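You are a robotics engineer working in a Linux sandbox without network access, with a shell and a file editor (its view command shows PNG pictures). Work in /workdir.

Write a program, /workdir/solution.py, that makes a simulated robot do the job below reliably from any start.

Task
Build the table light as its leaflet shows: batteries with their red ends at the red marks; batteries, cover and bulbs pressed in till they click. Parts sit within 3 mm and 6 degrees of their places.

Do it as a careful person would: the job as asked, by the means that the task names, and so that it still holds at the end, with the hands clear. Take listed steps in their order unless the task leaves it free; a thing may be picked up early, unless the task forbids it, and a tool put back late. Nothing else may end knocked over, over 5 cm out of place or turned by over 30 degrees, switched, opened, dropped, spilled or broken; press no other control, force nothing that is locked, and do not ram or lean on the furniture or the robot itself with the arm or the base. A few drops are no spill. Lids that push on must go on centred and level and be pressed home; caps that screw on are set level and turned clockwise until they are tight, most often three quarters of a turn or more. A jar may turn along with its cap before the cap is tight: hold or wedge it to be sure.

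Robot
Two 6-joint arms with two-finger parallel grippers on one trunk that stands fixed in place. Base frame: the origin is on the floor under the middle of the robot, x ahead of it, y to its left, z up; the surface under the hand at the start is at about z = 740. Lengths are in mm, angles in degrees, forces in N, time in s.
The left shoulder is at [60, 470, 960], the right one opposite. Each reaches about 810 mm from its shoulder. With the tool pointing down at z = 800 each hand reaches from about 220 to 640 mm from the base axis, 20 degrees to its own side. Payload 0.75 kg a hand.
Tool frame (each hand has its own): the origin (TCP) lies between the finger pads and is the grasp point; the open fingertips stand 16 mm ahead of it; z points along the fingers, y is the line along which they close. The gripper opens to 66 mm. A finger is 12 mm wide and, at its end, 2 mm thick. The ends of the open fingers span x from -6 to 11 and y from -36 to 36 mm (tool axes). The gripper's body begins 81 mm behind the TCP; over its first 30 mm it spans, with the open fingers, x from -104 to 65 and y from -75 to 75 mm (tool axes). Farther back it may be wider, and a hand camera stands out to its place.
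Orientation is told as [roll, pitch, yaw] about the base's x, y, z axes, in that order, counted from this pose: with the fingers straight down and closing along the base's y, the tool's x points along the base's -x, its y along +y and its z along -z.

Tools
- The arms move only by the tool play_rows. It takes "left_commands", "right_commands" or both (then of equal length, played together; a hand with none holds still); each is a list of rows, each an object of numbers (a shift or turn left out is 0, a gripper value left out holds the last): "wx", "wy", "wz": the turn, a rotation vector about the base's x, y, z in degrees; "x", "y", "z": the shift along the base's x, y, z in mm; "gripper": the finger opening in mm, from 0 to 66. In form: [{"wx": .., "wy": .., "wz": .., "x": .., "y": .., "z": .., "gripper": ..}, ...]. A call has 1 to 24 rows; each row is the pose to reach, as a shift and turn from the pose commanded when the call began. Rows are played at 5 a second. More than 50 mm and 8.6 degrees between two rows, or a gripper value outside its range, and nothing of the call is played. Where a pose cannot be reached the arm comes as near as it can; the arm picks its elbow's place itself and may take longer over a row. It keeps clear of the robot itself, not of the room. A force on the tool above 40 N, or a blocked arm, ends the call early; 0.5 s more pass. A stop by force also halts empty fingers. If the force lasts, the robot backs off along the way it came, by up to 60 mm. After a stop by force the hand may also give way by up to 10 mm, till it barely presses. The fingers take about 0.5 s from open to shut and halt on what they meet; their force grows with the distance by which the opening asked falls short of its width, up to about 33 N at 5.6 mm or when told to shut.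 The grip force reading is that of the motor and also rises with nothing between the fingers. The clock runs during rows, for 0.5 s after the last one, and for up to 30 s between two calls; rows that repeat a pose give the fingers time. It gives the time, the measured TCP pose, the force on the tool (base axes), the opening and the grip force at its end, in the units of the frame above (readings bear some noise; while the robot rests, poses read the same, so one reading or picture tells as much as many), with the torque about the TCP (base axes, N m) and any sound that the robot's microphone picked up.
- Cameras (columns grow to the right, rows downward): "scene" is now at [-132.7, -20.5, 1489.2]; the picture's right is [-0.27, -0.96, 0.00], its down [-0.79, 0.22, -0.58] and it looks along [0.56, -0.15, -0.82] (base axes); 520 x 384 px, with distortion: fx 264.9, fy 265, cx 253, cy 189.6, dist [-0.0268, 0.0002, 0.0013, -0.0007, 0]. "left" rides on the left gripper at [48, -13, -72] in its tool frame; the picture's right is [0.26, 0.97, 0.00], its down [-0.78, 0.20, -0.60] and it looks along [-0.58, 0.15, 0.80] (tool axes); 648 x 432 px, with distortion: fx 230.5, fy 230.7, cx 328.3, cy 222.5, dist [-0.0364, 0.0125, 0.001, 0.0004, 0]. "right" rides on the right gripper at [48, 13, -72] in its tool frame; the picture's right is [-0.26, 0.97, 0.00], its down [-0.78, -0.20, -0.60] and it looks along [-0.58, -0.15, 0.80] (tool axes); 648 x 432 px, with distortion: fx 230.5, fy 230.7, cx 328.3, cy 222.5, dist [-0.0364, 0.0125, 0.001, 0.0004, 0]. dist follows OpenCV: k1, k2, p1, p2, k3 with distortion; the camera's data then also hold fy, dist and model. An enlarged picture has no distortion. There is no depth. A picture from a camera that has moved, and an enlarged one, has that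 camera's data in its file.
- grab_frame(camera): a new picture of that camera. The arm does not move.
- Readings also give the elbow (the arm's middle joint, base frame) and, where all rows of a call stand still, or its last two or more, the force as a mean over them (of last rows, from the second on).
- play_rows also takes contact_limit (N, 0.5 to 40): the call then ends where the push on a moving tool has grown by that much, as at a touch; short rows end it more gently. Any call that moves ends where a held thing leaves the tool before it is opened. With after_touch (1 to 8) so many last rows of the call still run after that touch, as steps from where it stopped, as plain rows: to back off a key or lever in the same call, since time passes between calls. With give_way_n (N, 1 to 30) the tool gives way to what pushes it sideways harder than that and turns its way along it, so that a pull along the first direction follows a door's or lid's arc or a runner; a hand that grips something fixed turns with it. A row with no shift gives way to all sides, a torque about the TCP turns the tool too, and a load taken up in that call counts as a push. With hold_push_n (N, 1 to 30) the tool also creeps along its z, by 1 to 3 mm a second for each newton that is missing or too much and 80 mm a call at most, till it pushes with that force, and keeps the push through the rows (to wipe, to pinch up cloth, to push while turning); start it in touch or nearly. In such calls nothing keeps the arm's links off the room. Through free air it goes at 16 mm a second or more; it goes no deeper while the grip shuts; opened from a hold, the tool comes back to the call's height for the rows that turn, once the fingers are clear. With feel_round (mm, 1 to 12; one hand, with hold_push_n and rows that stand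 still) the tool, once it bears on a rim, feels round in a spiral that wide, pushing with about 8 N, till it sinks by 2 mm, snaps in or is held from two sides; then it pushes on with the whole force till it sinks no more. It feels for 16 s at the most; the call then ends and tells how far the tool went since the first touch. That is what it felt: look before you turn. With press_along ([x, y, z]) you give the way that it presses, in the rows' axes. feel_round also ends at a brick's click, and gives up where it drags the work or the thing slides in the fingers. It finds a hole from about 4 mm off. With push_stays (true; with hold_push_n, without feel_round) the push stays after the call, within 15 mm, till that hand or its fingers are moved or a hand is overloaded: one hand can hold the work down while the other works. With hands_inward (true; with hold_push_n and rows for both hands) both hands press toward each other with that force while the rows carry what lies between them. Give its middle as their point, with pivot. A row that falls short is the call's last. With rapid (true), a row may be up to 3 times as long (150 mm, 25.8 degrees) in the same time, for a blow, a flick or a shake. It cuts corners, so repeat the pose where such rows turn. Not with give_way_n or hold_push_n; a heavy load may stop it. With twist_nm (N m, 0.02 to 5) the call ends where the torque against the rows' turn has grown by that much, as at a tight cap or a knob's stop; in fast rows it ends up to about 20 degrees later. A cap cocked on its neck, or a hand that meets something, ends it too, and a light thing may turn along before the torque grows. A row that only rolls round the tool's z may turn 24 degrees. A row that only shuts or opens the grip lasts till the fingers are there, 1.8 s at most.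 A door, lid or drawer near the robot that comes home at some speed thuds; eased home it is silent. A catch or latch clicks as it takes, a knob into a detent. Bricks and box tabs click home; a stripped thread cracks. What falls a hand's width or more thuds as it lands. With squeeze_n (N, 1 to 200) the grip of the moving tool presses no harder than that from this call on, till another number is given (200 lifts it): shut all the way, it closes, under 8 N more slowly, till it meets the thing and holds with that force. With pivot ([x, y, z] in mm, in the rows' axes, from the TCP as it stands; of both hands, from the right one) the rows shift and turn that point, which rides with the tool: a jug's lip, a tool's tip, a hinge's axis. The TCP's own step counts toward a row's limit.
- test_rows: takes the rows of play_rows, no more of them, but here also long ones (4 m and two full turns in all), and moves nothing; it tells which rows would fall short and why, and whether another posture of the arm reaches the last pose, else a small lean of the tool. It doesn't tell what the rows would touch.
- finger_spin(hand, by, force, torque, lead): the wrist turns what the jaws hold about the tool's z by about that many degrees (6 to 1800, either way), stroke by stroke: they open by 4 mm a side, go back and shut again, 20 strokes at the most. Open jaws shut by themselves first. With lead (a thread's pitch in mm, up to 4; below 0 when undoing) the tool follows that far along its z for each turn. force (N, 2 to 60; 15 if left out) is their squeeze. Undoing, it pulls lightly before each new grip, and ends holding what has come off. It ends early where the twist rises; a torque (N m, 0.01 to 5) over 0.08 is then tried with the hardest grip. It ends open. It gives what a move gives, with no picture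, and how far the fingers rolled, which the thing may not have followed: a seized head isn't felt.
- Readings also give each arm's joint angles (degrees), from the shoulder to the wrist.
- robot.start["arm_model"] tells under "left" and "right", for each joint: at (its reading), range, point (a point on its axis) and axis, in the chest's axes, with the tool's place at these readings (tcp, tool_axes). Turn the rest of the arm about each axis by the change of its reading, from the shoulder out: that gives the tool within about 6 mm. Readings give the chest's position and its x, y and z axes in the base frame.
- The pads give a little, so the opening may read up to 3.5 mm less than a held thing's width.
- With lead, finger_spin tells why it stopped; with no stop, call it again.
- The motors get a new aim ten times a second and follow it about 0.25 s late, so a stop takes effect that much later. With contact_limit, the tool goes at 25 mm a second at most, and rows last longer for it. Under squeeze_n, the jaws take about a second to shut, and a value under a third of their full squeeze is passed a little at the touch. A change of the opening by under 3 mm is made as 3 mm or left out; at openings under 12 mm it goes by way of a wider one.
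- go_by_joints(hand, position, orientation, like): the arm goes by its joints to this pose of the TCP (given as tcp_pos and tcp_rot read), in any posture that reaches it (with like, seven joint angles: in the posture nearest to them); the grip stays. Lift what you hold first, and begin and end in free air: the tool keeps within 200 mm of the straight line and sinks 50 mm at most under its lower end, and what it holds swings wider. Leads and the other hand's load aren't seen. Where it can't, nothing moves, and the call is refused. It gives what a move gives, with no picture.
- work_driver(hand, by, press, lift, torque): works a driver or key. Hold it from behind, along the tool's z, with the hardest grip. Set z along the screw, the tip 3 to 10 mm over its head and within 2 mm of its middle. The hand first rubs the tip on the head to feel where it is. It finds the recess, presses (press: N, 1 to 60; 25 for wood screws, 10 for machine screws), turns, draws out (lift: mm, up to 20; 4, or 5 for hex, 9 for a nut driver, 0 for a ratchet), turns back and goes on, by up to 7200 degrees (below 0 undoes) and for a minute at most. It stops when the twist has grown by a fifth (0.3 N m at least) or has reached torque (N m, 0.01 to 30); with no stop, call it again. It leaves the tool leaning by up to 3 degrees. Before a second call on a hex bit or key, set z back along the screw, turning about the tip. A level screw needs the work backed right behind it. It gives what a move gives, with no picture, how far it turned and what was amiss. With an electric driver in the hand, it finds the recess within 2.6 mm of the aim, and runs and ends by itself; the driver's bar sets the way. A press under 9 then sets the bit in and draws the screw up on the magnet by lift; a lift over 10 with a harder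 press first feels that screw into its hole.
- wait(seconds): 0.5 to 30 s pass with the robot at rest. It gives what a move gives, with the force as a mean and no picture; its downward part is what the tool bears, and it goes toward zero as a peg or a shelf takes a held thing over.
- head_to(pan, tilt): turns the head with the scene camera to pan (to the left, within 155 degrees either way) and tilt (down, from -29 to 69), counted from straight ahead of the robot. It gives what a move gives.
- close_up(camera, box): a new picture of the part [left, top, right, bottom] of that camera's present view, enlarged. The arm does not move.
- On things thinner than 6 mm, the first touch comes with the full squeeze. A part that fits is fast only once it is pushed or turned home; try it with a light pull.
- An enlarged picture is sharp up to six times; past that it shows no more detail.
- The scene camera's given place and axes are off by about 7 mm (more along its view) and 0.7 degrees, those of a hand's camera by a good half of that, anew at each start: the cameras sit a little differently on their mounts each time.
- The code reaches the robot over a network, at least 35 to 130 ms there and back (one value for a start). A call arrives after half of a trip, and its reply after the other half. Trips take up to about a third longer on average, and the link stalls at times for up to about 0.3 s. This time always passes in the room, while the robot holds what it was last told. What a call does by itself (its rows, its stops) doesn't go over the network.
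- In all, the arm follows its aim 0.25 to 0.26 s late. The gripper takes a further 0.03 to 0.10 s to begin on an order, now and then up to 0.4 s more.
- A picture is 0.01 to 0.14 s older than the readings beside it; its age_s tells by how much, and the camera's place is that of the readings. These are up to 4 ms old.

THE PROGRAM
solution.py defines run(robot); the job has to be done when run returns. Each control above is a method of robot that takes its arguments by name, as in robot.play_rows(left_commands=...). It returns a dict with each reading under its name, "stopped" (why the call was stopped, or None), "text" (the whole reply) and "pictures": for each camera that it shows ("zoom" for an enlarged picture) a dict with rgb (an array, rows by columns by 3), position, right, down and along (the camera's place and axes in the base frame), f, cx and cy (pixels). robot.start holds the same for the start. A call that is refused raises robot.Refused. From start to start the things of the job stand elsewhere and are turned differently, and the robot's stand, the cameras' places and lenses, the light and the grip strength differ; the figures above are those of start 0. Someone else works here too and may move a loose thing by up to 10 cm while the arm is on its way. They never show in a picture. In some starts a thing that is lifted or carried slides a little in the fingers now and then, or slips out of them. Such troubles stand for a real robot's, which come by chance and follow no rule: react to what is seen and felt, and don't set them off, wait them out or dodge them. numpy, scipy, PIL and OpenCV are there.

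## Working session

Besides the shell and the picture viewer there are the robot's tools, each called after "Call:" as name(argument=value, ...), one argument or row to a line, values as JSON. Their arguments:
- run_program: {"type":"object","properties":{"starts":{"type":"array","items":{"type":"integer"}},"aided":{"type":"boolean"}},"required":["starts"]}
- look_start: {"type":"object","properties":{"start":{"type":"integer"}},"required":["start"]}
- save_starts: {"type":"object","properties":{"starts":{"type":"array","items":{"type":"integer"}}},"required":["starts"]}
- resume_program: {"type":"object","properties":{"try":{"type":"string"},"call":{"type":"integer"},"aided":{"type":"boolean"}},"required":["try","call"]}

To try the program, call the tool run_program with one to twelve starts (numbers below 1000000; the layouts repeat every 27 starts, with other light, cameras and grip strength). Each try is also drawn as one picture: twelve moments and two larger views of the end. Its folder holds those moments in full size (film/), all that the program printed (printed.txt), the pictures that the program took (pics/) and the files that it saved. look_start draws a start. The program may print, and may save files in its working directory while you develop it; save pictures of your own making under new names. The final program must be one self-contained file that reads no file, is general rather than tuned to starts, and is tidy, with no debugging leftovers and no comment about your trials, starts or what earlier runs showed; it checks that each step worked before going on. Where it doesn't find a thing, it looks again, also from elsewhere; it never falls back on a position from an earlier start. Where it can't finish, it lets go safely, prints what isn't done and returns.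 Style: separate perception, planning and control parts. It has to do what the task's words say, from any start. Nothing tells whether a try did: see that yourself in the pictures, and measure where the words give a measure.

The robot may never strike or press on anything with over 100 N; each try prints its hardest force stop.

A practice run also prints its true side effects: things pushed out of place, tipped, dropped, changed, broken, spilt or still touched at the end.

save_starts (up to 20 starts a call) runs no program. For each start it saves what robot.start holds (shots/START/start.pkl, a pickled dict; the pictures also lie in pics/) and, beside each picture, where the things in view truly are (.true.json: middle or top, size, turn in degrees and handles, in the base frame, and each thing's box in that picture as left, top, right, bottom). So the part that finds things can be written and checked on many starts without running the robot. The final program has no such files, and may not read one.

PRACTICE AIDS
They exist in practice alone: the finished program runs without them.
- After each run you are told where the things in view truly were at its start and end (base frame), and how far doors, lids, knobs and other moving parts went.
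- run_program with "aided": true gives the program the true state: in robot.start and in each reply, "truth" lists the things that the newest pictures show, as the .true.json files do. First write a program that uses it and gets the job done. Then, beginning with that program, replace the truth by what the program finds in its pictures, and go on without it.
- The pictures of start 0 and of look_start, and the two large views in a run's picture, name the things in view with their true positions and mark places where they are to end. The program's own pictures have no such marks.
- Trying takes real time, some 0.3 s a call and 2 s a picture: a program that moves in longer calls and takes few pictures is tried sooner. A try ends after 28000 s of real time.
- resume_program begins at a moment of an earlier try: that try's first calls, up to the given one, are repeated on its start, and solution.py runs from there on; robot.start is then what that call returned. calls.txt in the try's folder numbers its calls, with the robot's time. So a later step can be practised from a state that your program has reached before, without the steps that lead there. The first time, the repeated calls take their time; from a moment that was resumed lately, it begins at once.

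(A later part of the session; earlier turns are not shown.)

```bash
cd /workdir; cut -c1-170 runs/019_start8/log.txt | sed 's/array//g' | head -150
```

```text
1 c53 0s MOVE part=battery at=[572 224 755] arm=left cost=0.64 to=[346 41 779] seat=True
3 c55 86s loose share=0.94 n=151 like=0.91
4 c55 86s inspect d=[-1.4 -0.0 0.3 -1.1 -0.2 0.2] over=-0.95 grip=(([ 0., 90.,  0.]), 14.0, np.float64(26.0), np.float64(0.6))
12 c65 97s grip left=2.80 miss=[1.3 -1.5 1.5 0.1 -0.4 0.0] width=12.80 f=[-8.3 4.3 1.8] ff=32.90
13 c67 98s held share=0.90 n=93 d=[-0.1 -0.3 -2.5 2.0 1.0 -0.3] w=12.80
15 c69 102s held share=0.84 n=93 d=[0.1 0.0 -0.1 0.0 0.3 -0.5] w=12.80
16 c69 102s guide share=0.89 n=150 d=[-0.7 0.0 0.3 -0.3 -0.1 -0.1]
20 c74 106s held share=0.89 n=91 d=[-0.0 0.1 0.1 0.3 -0.1 0.2] w=12.80
21 c74 106s guide share=0.86 n=144 d=[-1.1 -0.3 0.6 -0.5 -0.2 -0.1]
28 c80 113s lined left=1.67 miss=[-0.5 0.1 11.2 -1.0 1.0 -0.1] f=[4.3 -6.6 -1.8] lag=[-0.1 -1.9 -0.4 -0.0 0.4 -0.1]
29 c81 114s down to=3.00 miss=[0.6 -0.4 6.2 -1.3 1.1 0.0] f=[-0.2 -0.1 3.8] click=0
30 c82 115s down to=0 miss=[0.5 -0.2 3.4 -1.2 1.1 0.0] f=[-2.2 2.2 8.0] click=0
31 c83 116s heard what=snap
32 c83 116s press N=8.00 miss=[0.5 0.5 -0.3 -1.1 1.1 0.0] f=[-0.9 2.6 16.9] click=1 w=12.80
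33 c85 118s held share=0.91 n=80 d=[-0.1 -0.4 -0.0 0.3 -0.1 0.9] w=12.80
34 c85 118s guide share=0.81 n=145 d=[-1.3 2.0 0.5 -0.5 -0.3 -0.3]
35 c85 118s seated off=[0.2 -0.8 0.1 -0.4 1.3 -0.8] high=0.71 f=[-1.4 2.2 -2.8] clicked=True
36 c88 121s released 
37 c88 121s MOVE part=battery at=[606 325 747] arm=left cost=0.70 to=[401 58 779] seat=True
39 c90 124s loose share=0.78 n=156 like=0.84
40 c90 124s inspect d=[-1.5 -0.3 0.2 0.4 0.1 -0.3] over=0.07 grip=(([ -0., -90.,  -0.]), 14.0, np.float64(26.0), np.float64(0.8))
48 c100 135s grip left=1.31 miss=[0.1 -1.1 0.1 -0.3 -0.2 0.3] width=12.70 f=[-8.2 1.5 1.0] ff=32.90
49 c102 137s held share=0.94 n=82 d=[-1.7 0.9 0.4 -0.5 -1.2 0.0] w=12.70
51 c105 146s held share=0.99 n=82 d=[0.1 -0.1 -0.1 -0.0 -0.1 0.4] w=12.70
52 c105 146s guide share=0.80 n=161 d=[0.2 2.4 0.6 -0.2 -0.2 -0.2]
56 c110 150s held share=0.93 n=82 d=[0.0 -0.2 0.1 0.5 -0.8 -0.0] w=12.70
57 c110 150s guide share=0.81 n=141 d=[0.1 2.3 0.5 -0.2 -0.1 -0.2]
64 c116 156s lined left=2.74 miss=[1.0 -0.5 14.0 -0.4 -0.6 0.2] f=[3.2 -3.6 -2.3] lag=[0.2 -1.9 -0.2 -0.1 -0.0 0.1]
65 c117 158s down to=3.00 miss=[1.3 -0.2 7.4 -0.2 -0.6 0.1] f=[-1.8 3.3 6.9] click=0
66 c119 159s held share=0.97 n=77 d=[-0.1 0.0 0.1 -0.0 0.3 0.1] w=12.70
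67 c119 159s guide share=0.82 n=139 d=[0.2 2.3 0.5 -0.2 0.0 -0.1]
68 c119 159s seated off=[1.3 0.6 7.1 0.2 -0.8 0.1] high=6.77 f=[-2.0 1.3 -1.4] clicked=False
72 c124 163s held share=0.96 n=82 d=[0.0 0.0 -0.1 0.1 0.4 -0.2] w=12.70
73 c124 163s guide share=0.82 n=145 d=[-0.0 2.4 0.6 -0.3 -0.1 -0.2]
77 c127 166s lined left=0.48 miss=[-0.0 -0.2 12.2 -0.2 -0.0 -0.3] f=[-2.0 2.3 0.3] lag=[-0.2 -0.7 -0.4 0.0 -0.4 -0.1]
78 c128 167s down to=3.00 miss=[-0.1 0.2 4.8 -0.7 -0.4 -0.5] f=[-2.4 2.9 6.3] click=0
79 c129 168s down to=0 miss=[-0.0 -0.2 3.2 -0.7 -0.5 -0.5] f=[-2.4 2.9 8.5] click=0
80 c130 170s heard what=snap
81 c130 170s press N=8.00 miss=[0.2 0.1 -1.5 -0.6 -0.3 -0.5] f=[-1.3 0.9 13.4] click=1 w=12.80
82 c132 171s held share=0.93 n=54 d=[-0.5 0.1 -0.2 -0.2 -3.0 0.4] w=12.80
83 c132 171s guide share=0.81 n=124 d=[1.0 2.8 0.1 -0.4 -0.3 -0.2]
84 c132 171s seated off=[-0.4 -0.4 -2.4 -0.9 2.8 -0.8] high=-1.15 f=[-1.2 -0.2 1.6] clicked=True
85 c135 174s released 
86 c135 174s MOVE part=cover at=[384 -160 759] arm=right cost=0.59 to=[350 42 770] seat=True
88 c138 181s loose share=1.00 n=154 like=1.00
89 c138 181s inspect d=[0.3 -0.4 0.1 -0.0 0.3 0.1] over=0.32 grip=(([0., 9., 0.]), 29.0, np.float64(41.0), np.float64(0.6))
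98 c149 193s grip left=0.92 miss=[-0.6 0.4 0.0 -1.3 0.4 0.2] width=28.00 f=[-3.3 -4.6 0.4] ff=33.10
99 c151 195s held share=0.72 n=124 d=[-0.9 0.6 -1.8 -1.3 0.0 -0.2] w=28.00
101 c153 198s held share=0.85 n=125 d=[-0.1 -0.0 -0.0 -0.0 0.2 0.1] w=28.00
102 c153 198s guide share=0.87 n=110 d=[-0.2 2.1 1.0 -0.0 -0.0 0.0]
106 c158 203s held share=0.96 n=114 d=[0.2 -0.4 1.4 -0.0 0.1 -0.0] w=28.00
107 c158 203s guide share=0.84 n=116 d=[0.0 2.7 1.7 -0.0 -0.0 -0.4]
114 c164 209s lined left=2.69 miss=[-0.8 -0.5 20.8 0.4 -0.5 0.0] f=[2.2 3.6 -1.5] lag=[0.2 -1.8 -0.7 0.2 -0.0 0.1]
115 c165 211s down to=6.00 miss=[0.4 3.2 12.2 1.1 -0.9 0.2] f=[-3.4 -4.4 7.3] click=0
116 c167 212s held share=0.88 n=114 d=[0.0 -0.1 0.1 0.3 -1.2 -0.1] w=28.00
117 c167 212s guide share=0.83 n=139 d=[-0.1 2.4 1.2 0.0 0.1 -0.2]
118 c167 212s seated off=[3.3 8.1 18.4 1.7 -0.2 0.1] high=18.42 f=[-4.3 -8.8 0.3] clicked=False
122 c173 217s held share=0.96 n=114 d=[-0.0 -0.0 -0.0 0.1 0.0 0.0] w=28.00
123 c173 217s guide share=0.83 n=112 d=[-0.3 2.5 1.7 0.0 -0.1 -0.2]
130 c179 223s lined left=4.29 miss=[0.2 -1.9 20.8 0.1 -0.3 -0.1] f=[3.0 4.6 -1.9] lag=[0.2 -2.1 -0.7 0.1 0.3 0.2]
131 c180 225s down to=6.00 miss=[0.2 0.1 8.7 0.3 -0.2 -0.1] f=[-2.4 -2.4 1.0] click=0
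132 c181 226s down to=0 miss=[0.9 1.2 3.4 0.6 -0.4 0.0] f=[1.2 -0.1 6.7] click=0
133 c182 227s press N=8.00 miss=[1.2 1.3 2.7 0.8 -0.5 -0.1] f=[1.3 2.9 15.1] click=0 w=28.00
134 c183 229s press N=15.00 miss=[1.2 1.4 2.5 0.8 -0.8 -0.1] f=[2.1 4.1 21.3] click=0 w=28.00
135 c184 230s press N=22.00 miss=[1.3 1.8 2.3 0.9 -0.8 -0.1] f=[0.5 -0.1 26.7] click=0 w=28.10
136 c185 231s press N=29.00 miss=[1.3 1.9 2.1 0.9 -0.8 -0.0] f=[0.2 -1.7 35.3] click=0 w=28.10
137 c186 233s press N=35.00 miss=[1.2 1.9 2.0 0.8 -0.7 -0.1] f=[-3.6 -10.2 37.5] click=0 w=28.10
138 c188 234s held share=0.95 n=116 d=[0.1 -0.1 -0.3 -0.1 -0.8 -0.1] w=28.10
139 c188 234s guide share=0.82 n=115 d=[-0.1 2.5 1.5 -0.1 0.0 -0.2]
140 c188 234s seated off=[2.1 2.0 3.6 0.4 -0.1 -0.1] high=3.59 f=[-3.5 -7.2 -0.1] clicked=False
143 c193 238s held share=0.99 n=116 d=[0.0 0.0 0.0 -0.3 0.0 -0.0] w=28.10
144 c193 238s guide share=0.86 n=136 d=[-0.1 4.5 1.2 -0.1 0.0 -0.2]
151 c199 244s lined left=2.15 miss=[0.4 -0.6 20.5 0.1 -0.8 0.0] f=[4.1 7.6 -2.3] lag=[0.2 -2.3 -0.2 -0.1 -0.2 0.3]
152 c200 246s down to=6.00 miss=[0.5 1.5 13.8 0.8 -1.0 0.1] f=[-1.6 -4.6 4.7] click=0
153 c202 247s held share=0.97 n=116 d=[-0.0 0.1 -0.1 -0.2 0.0 -0.1] w=28.00
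154 c202 247s guide share=0.85 n=116 d=[-0.6 4.8 1.4 -0.0 -0.0 -0.2]
155 c202 247s seated off=[0.4 1.7 13.3 0.6 -1.0 0.2] high=13.30 f=[1.4 0.9 -0.3] clicked=False
159 c207 251s held share=0.96 n=115 d=[-0.0 -0.0 0.1 0.2 -0.1 0.0] w=28.00
160 c207 251s guide share=0.84 n=112 d=[-0.3 4.5 1.3 0.0 -0.0 -0.4]
167 c213 257s lined left=5.86 miss=[-0.1 2.7 20.4 0.8 0.3 0.6] f=[2.5 5.3 0.0] lag=[-0.3 -1.1 -0.3 0.3 -0.0 -0.2]
168 c214 259s down to=6.00 miss=[-2.2 -0.5 6.5 0.5 0.7 0.1] f=[0.5 1.8 2.1] click=0
169 c215 260s down to=0 miss=[-2.2 -0.3 2.1 0.6 0.7 0.1] f=[0.0 0.0 4.7] click=0
170 c216 261s press N=8.00 miss=[-2.0 -0.2 1.0 0.5 0.3 0.3] f=[1.6 5.2 15.0] click=0 w=28.00
171 c217 263s heard what=snap
172 c217 263s press N=15.00 miss=[-2.3 -0.5 0.1 0.3 0.3 0.3] f=[-2.6 -4.7 18.5] click=1 w=28.10
173 c219 264s held share=0.95 n=116 d=[0.0 -0.0 -0.1 -0.0 0.3 -0.0] w=28.10
174 c219 264s guide share=0.86 n=107 d=[-1.0 3.0 1.4 -0.1 0.0 -0.3]
175 c219 264s seated off=[-0.1 -0.1 0.6 0.4 -0.1 0.2] high=0.60 f=[0.1 -0.1 -3.0] clicked=True
176 c222 267s released 
177 c222 267s MOVE part=stem at=[512 294 778] arm=left cost=0.11 to=[270 -40 752] seat=True
179 c225 279s loose share=0.91 n=160 like=0.82
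180 c225 279s inspect d=[-1.0 -0.5 -0.0 0.1 0.2 -0.0] over=-0.85 grip=(([  0., -25.,   0.]), 39.0, np.float64(51.0), np.float64(0.2))
190 c237 292s grip left=2.74 miss=[1.6 -1.5 -0.8 0.8 -1.2 -0.5] width=37.60 f=[-2.4 1.2 0.7] ff=33.20
191 c239 294s held share=0.80 n=141 d=[-1.4 0.1 1.1 -2.9 -0.3 0.5] w=37.60
193 c242 302s held share=0.79 n=141 d=[0.1 -0.0 -0.0 -0.2 0.1 -0.2] w=37.60
194 c242 302s guide share=0.98 n=122 d=[-0.5 5.0 0.8 -0.1 0.0 -0.5]
198 c247 306s held share=0.75 n=141 d=[0.0 -0.0 0.0 -0.2 0.0 -0.2] w=37.60
199 c247 306s guide share=0.91 n=112 d=[-0.3 4.9 0.3 -0.1 -0.2 -0.5]
206 c253 313s lined left=3.67 miss=[0.2 -1.5 19.5 -0.7 1.1 -2.4] f=[0.3 -2.0 0.7] lag=[-0.0 -0.6 -0.4 0.3 0.2 0.0]
207 c254 314s down to=12.00 miss=[0.3 -2.6 16.5 -1.0 1.1 -2.4] f=[0.6 -1.1 2.7] click=0
208 c256 315s held share=0.74 n=141 d=[0.0 -0.0 -0.0 -0.1 0.0 -0.3] w=37.60
209 c256 315s guide share=0.92 n=110 d=[-0.4 5.0 0.4 -0.0 -0.1 -0.5]
210 c256 315s seated off=[-0.8 -0.4 16.4 -0.5 1.5 -0.0] high=16.38 f=[-1.8 4.0 -0.9] clicked=False
214 c261 319s held share=0.80 n=141 d=[0.0 -0.0 0.0 -0.1 -0.0 -0.3] w=37.60
215 c261 319s guide share=0.95 n=110 d=[-0.3 5.1 0.3 -0.0 -0.1 -0.6]
222 c267 325s lined left=2.79 miss=[0.5 -1.0 22.8 1.1 -1.2 1.2] f=[1.3 -2.7 -2.7] lag=[0.3 -1.9 -0.4 0.2 -0.3 -0.3]
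223 c268 327s down to=12.00 miss=[-3.0 -0.8 17.2 0.7 -0.6 1.4] f=[-2.4 3.9 11.3] click=0
224 c270 328s held share=0.79 n=143 d=[0.0 0.0 -0.1 -0.1 1.3 -0.3] w=37.60
225 c270 328s guide share=0.94 n=103 d=[-0.2 4.8 0.5 -0.1 -0.1 -0.5]
226 c270 328s seated off=[-2.7 1.3 16.8 2.1 -0.7 0.0] high=16.78 f=[1.6 -1.4 0.5] clicked=False
230 c275 332s held share=0.79 n=143 d=[0.0 -0.0 -0.0 -0.1 0.1 -0.2] w=37.60
231 c275 332s guide share=0.95 n=109 d=[-0.4 5.0 0.6 -0.1 -0.1 -0.6]
238 c281 338s lined left=2.07 miss=[0.4 -0.4 19.6 -0.6 1.3 -1.8] f=[-2.3 3.5 0.4] lag=[-0.2 -0.7 -0.4 0.4 -0.2 0.4]
239 c282 339s down to=12.00 miss=[1.5 -2.6 16.9 -1.5 1.3 -1.3] f=[-0.4 0.1 7.9] click=0
240 c284 340s held share=0.82 n=145 d=[0.0 -0.0 -0.1 -0.0 2.1 -0.1] w=37.60
241 c284 340s guide share=0.97 n=107 d=[-0.2 5.1 0.5 -0.1 -0.1 -0.6]
242 c284 340s seated off=[2.0 -1.9 16.7 0.5 0.7 -0.0] high=16.74 f=[0.6 -3.1 2.8] clicked=False
246 c289 344s held share=0.84 n=145 d=[0.0 0.0 0.0 -0.1 0.0 -0.1] w=37.60
247 c289 344s guide share=0.93 n=111 d=[-0.4 4.8 0.4 -0.1 -0.2 -0.5]
254 c295 350s lined left=1.91 miss=[-0.3 -0.8 22.1 -0.3 -0.2 -2.4] f=[-0.6 1.8 0.9] lag=[-0.1 -0.6 -0.5 0.1 -0.1 0.7]
255 c296 352s down to=12.00 miss=[-0.2 -2.3 17.0 -1.1 -0.1 -1.7] f=[-1.8 -0.3 8.6] click=0
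256 c298 353s held share=0.90 n=145 d=[-0.0 -0.0 -0.1 0.1 3.1 -0.3] w=37.60
257 c298 353s guide share=0.95 n=101 d=[-0.1 5.0 0.1 -0.0 -0.2 -0.5]
258 c298 353s seated off=[1.3 1.9 16.6 2.0 -1.3 0.0] high=16.59 f=[1.5 -2.9 1.2] clicked=False
262 c303 357s held share=0.91 n=149 d=[0.1 -0.0 -0.1 -0.2 0.2 -0.1] w=37.60
263 c303 357s guide share=0.94 n=108 d=[-0.2 4.9 0.4 -0.1 -0.1 -0.6]
270 c309 363s lined left=3.95 miss=[-1.3 1.2 20.5 -0.4 -0.2 -3.4] f=[-3.0 2.0 2.1] lag=[-0.2 -0.7 -0.5 0.4 -0.3 -0.5]
271 c310 364s down to=12.00 miss=[1.2 -0.4 17.2 -1.2 -0.5 -3.1] f=[0.2 -0.8 6.9] click=0
272 c312 365s held share=0.93 n=145 d=[0.0 -0.0 -0.0 -0.0 1.1 -0.2] w=37.60
273 c312 365s guide share=0.98 n=107 d=[-0.0 4.8 0.2 0.0 -0.1 -0.5]
274 c312 365s seated off=[3.2 0.6 16.9 -0.3 -0.9 -0.0] high=16.90 f=[0.6 -1.0 3.5] clicked=False
278 c317 369s held share=0.94 n=149 d=[0.0 -0.0 -0.0 -0.2 -0.0 -0.2] w=37.60
279 c317 369s guide share=0.95 n=110 d=[-0.1 4.9 0.3 -0.1 -0.1 -0.4]
286 c323 375s lined left=3.62 miss=[0.7 1.4 21.6 -0.1 -1.5 -2.8] f=[2.6 -5.0 -2.9] lag=[0.2 -1.9 -0.6 0.2 0.1 -0.3]
287 c324 377s down to=12.00 miss=[0.1 -1.2 17.2 -0.9 -1.3 -2.3] f=[1.9 -1.8 7.1] click=0
288 c326 378s held share=0.93 n=148 d=[-0.0 0.0 0.0 -0.0 2.6 -0.2] w=37.60
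289 c326 378s guide share=0.95 n=104 d=[-0.0 4.7 0.2 -0.1 -0.1 -0.4]
290 c326 378s seated off=[0.4 2.0 16.9 1.5 -2.4 0.0] high=16.89 f=[3.0 -2.2 0.2] clicked=False
```

```bash
cd /workdir && wc -l src/*.py && ls tools exp runs
```

```text
    67 src/a_geom.py
   207 src/b_shapes.py
    83 src/c_things.py
   139 src/d_arm.py
   226 src/e_track.py
   125 src/f_calib.py
    98 src/g_eyes.py
   141 src/h_paint.py
   296 src/i_find.py
    62 src/i_gauge.py
    97 src/i_world.py
   138 src/j_room.py
   362 src/k_plan.py
   148 src/m_control.py
   242 src/n_scout.py
   271 src/o_build.py
  2702 total
exp:
cal.py
dog.py
kin0.py
mv0.py
push.py
stiff.py
surv.py
survey.py
tiny.py
tiny2.py
tour.py

runs:
003_start0
004_start0
005_start0
005_start1
005_start2
005_start3
006_start1
006_start6
006_start9
007_start1
007_start6
007_start9
008_start3
009_start25
010_start25
011_start0
011_start1
011_start3
012_start0
013_start1
013_start10
013_start11
013_start13
013_start2
013_start3
013_start4
013_start5
013_start6
013_start7
013_start8
013_start9
014_start8
015_start8
016_start8
017_start8
018_start8
019_start8

tools:
build.sh
data.py
det.py
dev.py
geofit.py
k.py
lib.py
mock0.py
mock1.py
mont.py
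mos.py
plansim.py
ps.sh
shapefit.py
show.py
sub.py
tr.py
```

```bash
cd /workdir && cat src/m_control.py && cat exp/dog.py && cat tools/build.sh
```

```text
# ======================================================================================
# Control, part 1: moving a soft arm
# ======================================================================================

# A joint rests short of its aim, by LAG_UP after it went up and by LAG_DOWN after it went down.
LAG_UP = np.array([0.25, -0.35, -0.05, 0.25, 0.2, 0.4])
LAG_DOWN = np.array([-0.3, -1.6, -1.2, -0.2, -0.2, -0.35])
STIFFNESS = np.array([3.5, 3.8, 4.5, 1.0, 2.2, 0.5])  # N m for a degree
PLAY = LAG_UP - LAG_DOWN
STEP_NOISE = np.array([0.06, 0.13, 0.13, 0.12, 0.12, 0.12])
JOINT_SETS = (np.arange(1, 64)[:, None] >> np.arange(6)) & 1


class Trouble(Exception):
    """A step did not go as planned."""


class Arm:
    """One arm: what it reads, what it is told, and where that truly puts the tool."""

    def __init__(self, robot, hand, calibration):
        self.robot, self.hand, self.calibration = robot, hand, calibration
        self.take(robot.start)
        self.lens = robot.start["pictures"][hand]
        self.said_mount = inv(forward(hand, self.q)) @ said_pose(self.lens)
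        self.aim, self.slack, self.opening = self.q.copy(), np.zeros(6), FULL_OPENING
        self.clicks, self.load = 0, None

    def take(self, reply):
        self.reply, self.q = reply, read_posture(reply, self.hand)
        self.width = reply[self.hand + "_width"]
        self.force = np.array(reply[self.hand + "_ft_force"], float)

    @property
    def offsets(self):
        return self.calibration.offsets(self.hand)

    @property
    def mount(self):
        return self.said_mount @ self.calibration.mount_error(self.hand)

    @property
    def tool(self):
        return self.tool_at(self.q)

    def tool_at(self, q):
        return forward(self.hand, q + self.offsets)

    def posture_for(self, T):
        return inverse(self.hand, T) - self.offsets

    def view_from(self, T):
        """A stand-in for the view that the open hand's camera would have with the tool at T."""
        return View(self.lens["rgb"], 1.1 * self.lens["f"], (self.lens["cx"], self.lens["cy"]), T @ self.mount,
                    finger_blinds(self.mount, FULL_OPENING))

    def reset_to(self, q):
        """Goes to a posture by the robot's own way, which leaves no doubt about the aim."""
        T = forward(self.hand, q)
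        turn = Rotation.from_matrix(T[:3, :3] @ TOOL_DOWN).as_euler("xyz", degrees=True)
        before = self.q
        self.take(self.robot.go_by_joints(hand=self.hand, position=T[:3, 3].tolist(), orientation=turn.tolist(),
                                          like=np.insert(q, 2, 0.0).tolist()))
        self.aim, self.slack = np.array(q, float), np.clip(self.q - before, -1, 1)

    def play(self, aims, opening=None, **options):
        """Plays one row for each aim. Raises Trouble if the arm is stopped or falls short."""
        self.opening = self.opening if opening is None else float(np.clip(opening, 0, FULL_OPENING))
        for first in range(0, len(aims), 24):
            part, origin = aims[first:first + 24], forward(self.hand, self.aim)
            rows = [dict(zip(("x", "y", "z", "wx", "wy", "wz"), twist_between(origin, T).tolist()))
                    for T in forward(self.hand, np.array(part))]
            if opening is not None:
                rows = [dict(row, gripper=self.opening) for row in rows]
            self.take(self.robot.play_rows(**{self.hand + "_commands": rows}, **options))
            self.clicks += any(sound in str(self.reply.get("heard")) for sound in ("snap", "click"))
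            note('heard', what=self.reply['heard']) if 'heard' in self.reply else None  #D
            short = [key for key in self.reply if "out of reach" in key]
            if self.reply["stopped"] or short:
                self.aim, self.slack = self.q.copy(), np.zeros(6)
                raise Trouble(self.reply["stopped"] or short[0])
            for aim in part:
                self.slack = np.clip(self.slack + 2 * (aim - self.aim) / PLAY, -1, 1)
                self.aim = np.array(aim)

    def follow(self, postures, opening=None, speed=44.0, rest=0):
        """Moves through the postures at up to speed mm a row, aiming ahead by the joints' lag."""
        slack, aims, at = self.slack, [], self.q
        for goal in postures:
            for q in in_steps(self.hand, [at, goal], speed, 7.0 * speed / 44)[1:]:
                slack = np.clip(slack + 3 * (q - at) / PLAY, -1, 1)
                aims.append(q + LAG_DOWN + (slack + 1) / 2 * PLAY)
                at = q
            aims.append(aims[-1])
        aims = in_steps(self.hand, [self.aim, *aims[:-1]], *((140, 24) if speed > 50 else (49, 8.4)))[1:]
        self.play([*aims, *[aims[-1]] * rest], opening, **({"rapid": True} if speed > 50 else {}))

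    @property
    def sag(self):
        """How far the aim is off the joints in free air, apart from their play."""
        return self.aim - self.q - self.slack * PLAY / 2

    def glide(self, T, step=10.0, sag=None, **options):
        """Moves the tool straight to T, at step mm a row, aiming as far off as the joints now sag."""
        twist, sag = twist_between(self.tool, T), self.sag if sag is None else sag
        count = int(max(np.linalg.norm(twist[:3]) / step, np.linalg.norm(twist[3:]) / 5)) + 1
        slack, at, aims = self.slack, self.q, []
        for k in range(1, count + 1):
            q = self.posture_for(twist_pose(twist * k / count, self.tool[:3, 3]) @ self.tool)
            slack = np.clip(slack + (q - at) / 0.08, -1, 1)
            aims.append(q + sag + slack * PLAY / 2)
            at = q
        self.play(in_steps(self.hand, [self.aim, *aims], 49, 8.4)[1:], **options)

    def nudge(self, T, point, weights, tries=6):
        """Brings the tool to T in small steps, each by the joints that can make it most surely,
        until the twist left at a point of the tool, times the weights, is under 1."""
        for _ in range(tries):
            centre = apply(self.tool, point)
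            miss = weights * twist_between(self.tool, T, centre)
            if np.linalg.norm(miss) < 1:
                break
            J = weights[:, None] * jacobian(self.hand, self.q + self.offsets, centre)
            used = J * JOINT_SETS[:, None]
            across = np.swapaxes(used, 1, 2)
            steps = np.linalg.solve(across @ used + 0.1 * np.eye(6), (across @ miss)[..., None])[..., 0]
            noise = STEP_NOISE * JOINT_SETS * (1 + np.abs(np.sign(steps) - self.slack) / 2)
            step = steps[(((miss - steps @ J.T) ** 2).sum(axis=1) + noise ** 2 @ (J ** 2).sum(axis=0) / 3).argmin()]
            q0, a0, s0 = self.q, self.aim, self.slack  #D
            self.play([self.aim + step + (step != 0) * (np.sign(step) - self.slack) * PLAY / 2] * 2)
            note('~nudge', hand=self.hand, q=q0, step=step, slack=s0, daim=self.aim - a0, dq=self.q - q0, lag=self.aim - self.q, miss=miss / weights)  #D
        return np.linalg.norm(weights * twist_between(self.tool, T, apply(self.tool, point)))

    def press(self, aim, point, newtons):
        """Presses straight down at a point of the tool, from the aim at which it just touches."""
        J = jacobian(self.hand, self.q + self.offsets, apply(self.tool, point))
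        lean = -newtons * np.degrees(J[2]) / 1000 / STIFFNESS
        self.play(np.linspace(self.aim, aim + lean, 4)[[1, 2, 3, 3]])

    def relax(self, sag):
        """Takes the load off the tool and leaves it where it is."""
        self.play(np.linspace(self.aim, self.q + sag, 4)[1:])
        self.slack = np.zeros(6)

    def set_opening(self, opening, **options):
        self.play([self.aim] * 3, opening, **options)


import os,pickle,io,time as _time
_N=dict(n=0,calls=0,t=0.)
np.set_printoptions(precision=2,suppress=True,linewidth=250)
def _fmt(v):
    if isinstance(v,np.ndarray): return '['+' '.join(f'{x:.1f}'.replace('.0','') if abs(x)>20 else f'{x:.1f}' for x in v.ravel())+']'
    return f'{v:.2f}' if isinstance(v,(float,np.floating)) else str(v)
def _pack(o):
    f=io.BytesIO(); names={id(v):k for k,v in globals().items() if isinstance(v,(type,Thing,Blocks,Turned)) and getattr(v,'__module__',__name__)==Thing.__module__}
    names.update({id(v):f'STEMS[{k}]' for k,v in STEMS.items()}); names.update({id(v):f'SHADES["{k}"]' for k,v in SHADES.items()})
    class P(pickle.Pickler):
        def persistent_id(s,x):
            if isinstance(x,_Rec): return '_N["robot"]'
            return names.get(id(x))
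        def reducer_override(s,x):
            if type(x) is View: return View,(x.rgb,x.f,x.centre,x.T,x.blinds,x.source)
            return NotImplemented
    P(f).dump(o); return f.getvalue()
def _unpack(fn):
    class U(pickle.Unpickler):
        def persistent_load(s,k): return eval(k,globals())
    return U(open(fn,'rb')).load()
def note(tag,view=None,things=(),others=(),**d):
    _N['n']+=1; n=_N['n']
    if tag[0]=='~':
        with open('dbg/data.pkl','ab') as f: pickle.dump((n,tag,d),f)
        return
    with open('log.txt','a') as f: print(f"{n} c{_N['calls']} {_N['t']:.0f}s {tag} "+' '.join(f'{k}={_fmt(v)}' for k,v in d.items() if not isinstance(v,str) or v),file=f)
    if view is not None: open(f'dbg/{n:04d}_{tag}.pkl','wb').write(_pack(dict(view=view,things=list(things),others=list(others),d=d)))
def checkpoint(b): open(f"dbg/state_{_N['calls']}.pkl",'wb').write(_pack(b))
class _Rec:
    def __init__(s,r): s._r=r; s.start=r.start; s.Refused=r.Refused
    def __getattr__(s,k):
        f=getattr(s._r,k)
        def g(**a):
            r=f(**a); _N['calls']+=1; _N['t']=r.get('time',_N['t'])
            if k!='close_up':
                with open('dbg/calls.pkl','ab') as h: pickle.dump((_N['calls'],k,a,{x:y for x,y in r.items() if x not in('pictures','truth')}),h)
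            if r.get('stopped'): note('STOP',why=r['stopped'],text=r['text'])
            return r
        return g
_run=run
def run(robot):
    import signal,threading,sys; os.makedirs('dbg',exist_ok=True)
    def boom(*a): raise TimeoutError('watchdog')
    try: signal.signal(signal.SIGALRM,boom); signal.alarm(LIMIT)
    except Exception as e: print('no alarm',e)
    def die(): print('watchdog kill'); sys.stdout.flush(); os._exit(3)
    t=threading.Timer(LIMIT+30,die); t.daemon=True; t.start(); _N['robot']=robot=_Rec(robot)
    try:
        if RESUME:
            b=_unpack(RESUME); _N['calls']=int(RESUME.split('_')[-1][:-4]); resume(b)
        else: _run(robot)
    finally: t.cancel(); signal.alarm(0)
def resume(b):
    if not any(s.part for s in b.scout.bench.seats): b.place_base()
    b.build(); b.crew.park(b.scout.bench.obstacles())
#!/bin/sh
# build.sh [LIMIT seconds] [state file to resume from] [extra file]: sources + practice harness -> solution.py
cd /workdir; (cat src/*.py; echo "LIMIT=${1:-2400}; RESUME='$2'"; cat exp/dog.py $3) > solution.py; python3 -m py_compile solution.py
```

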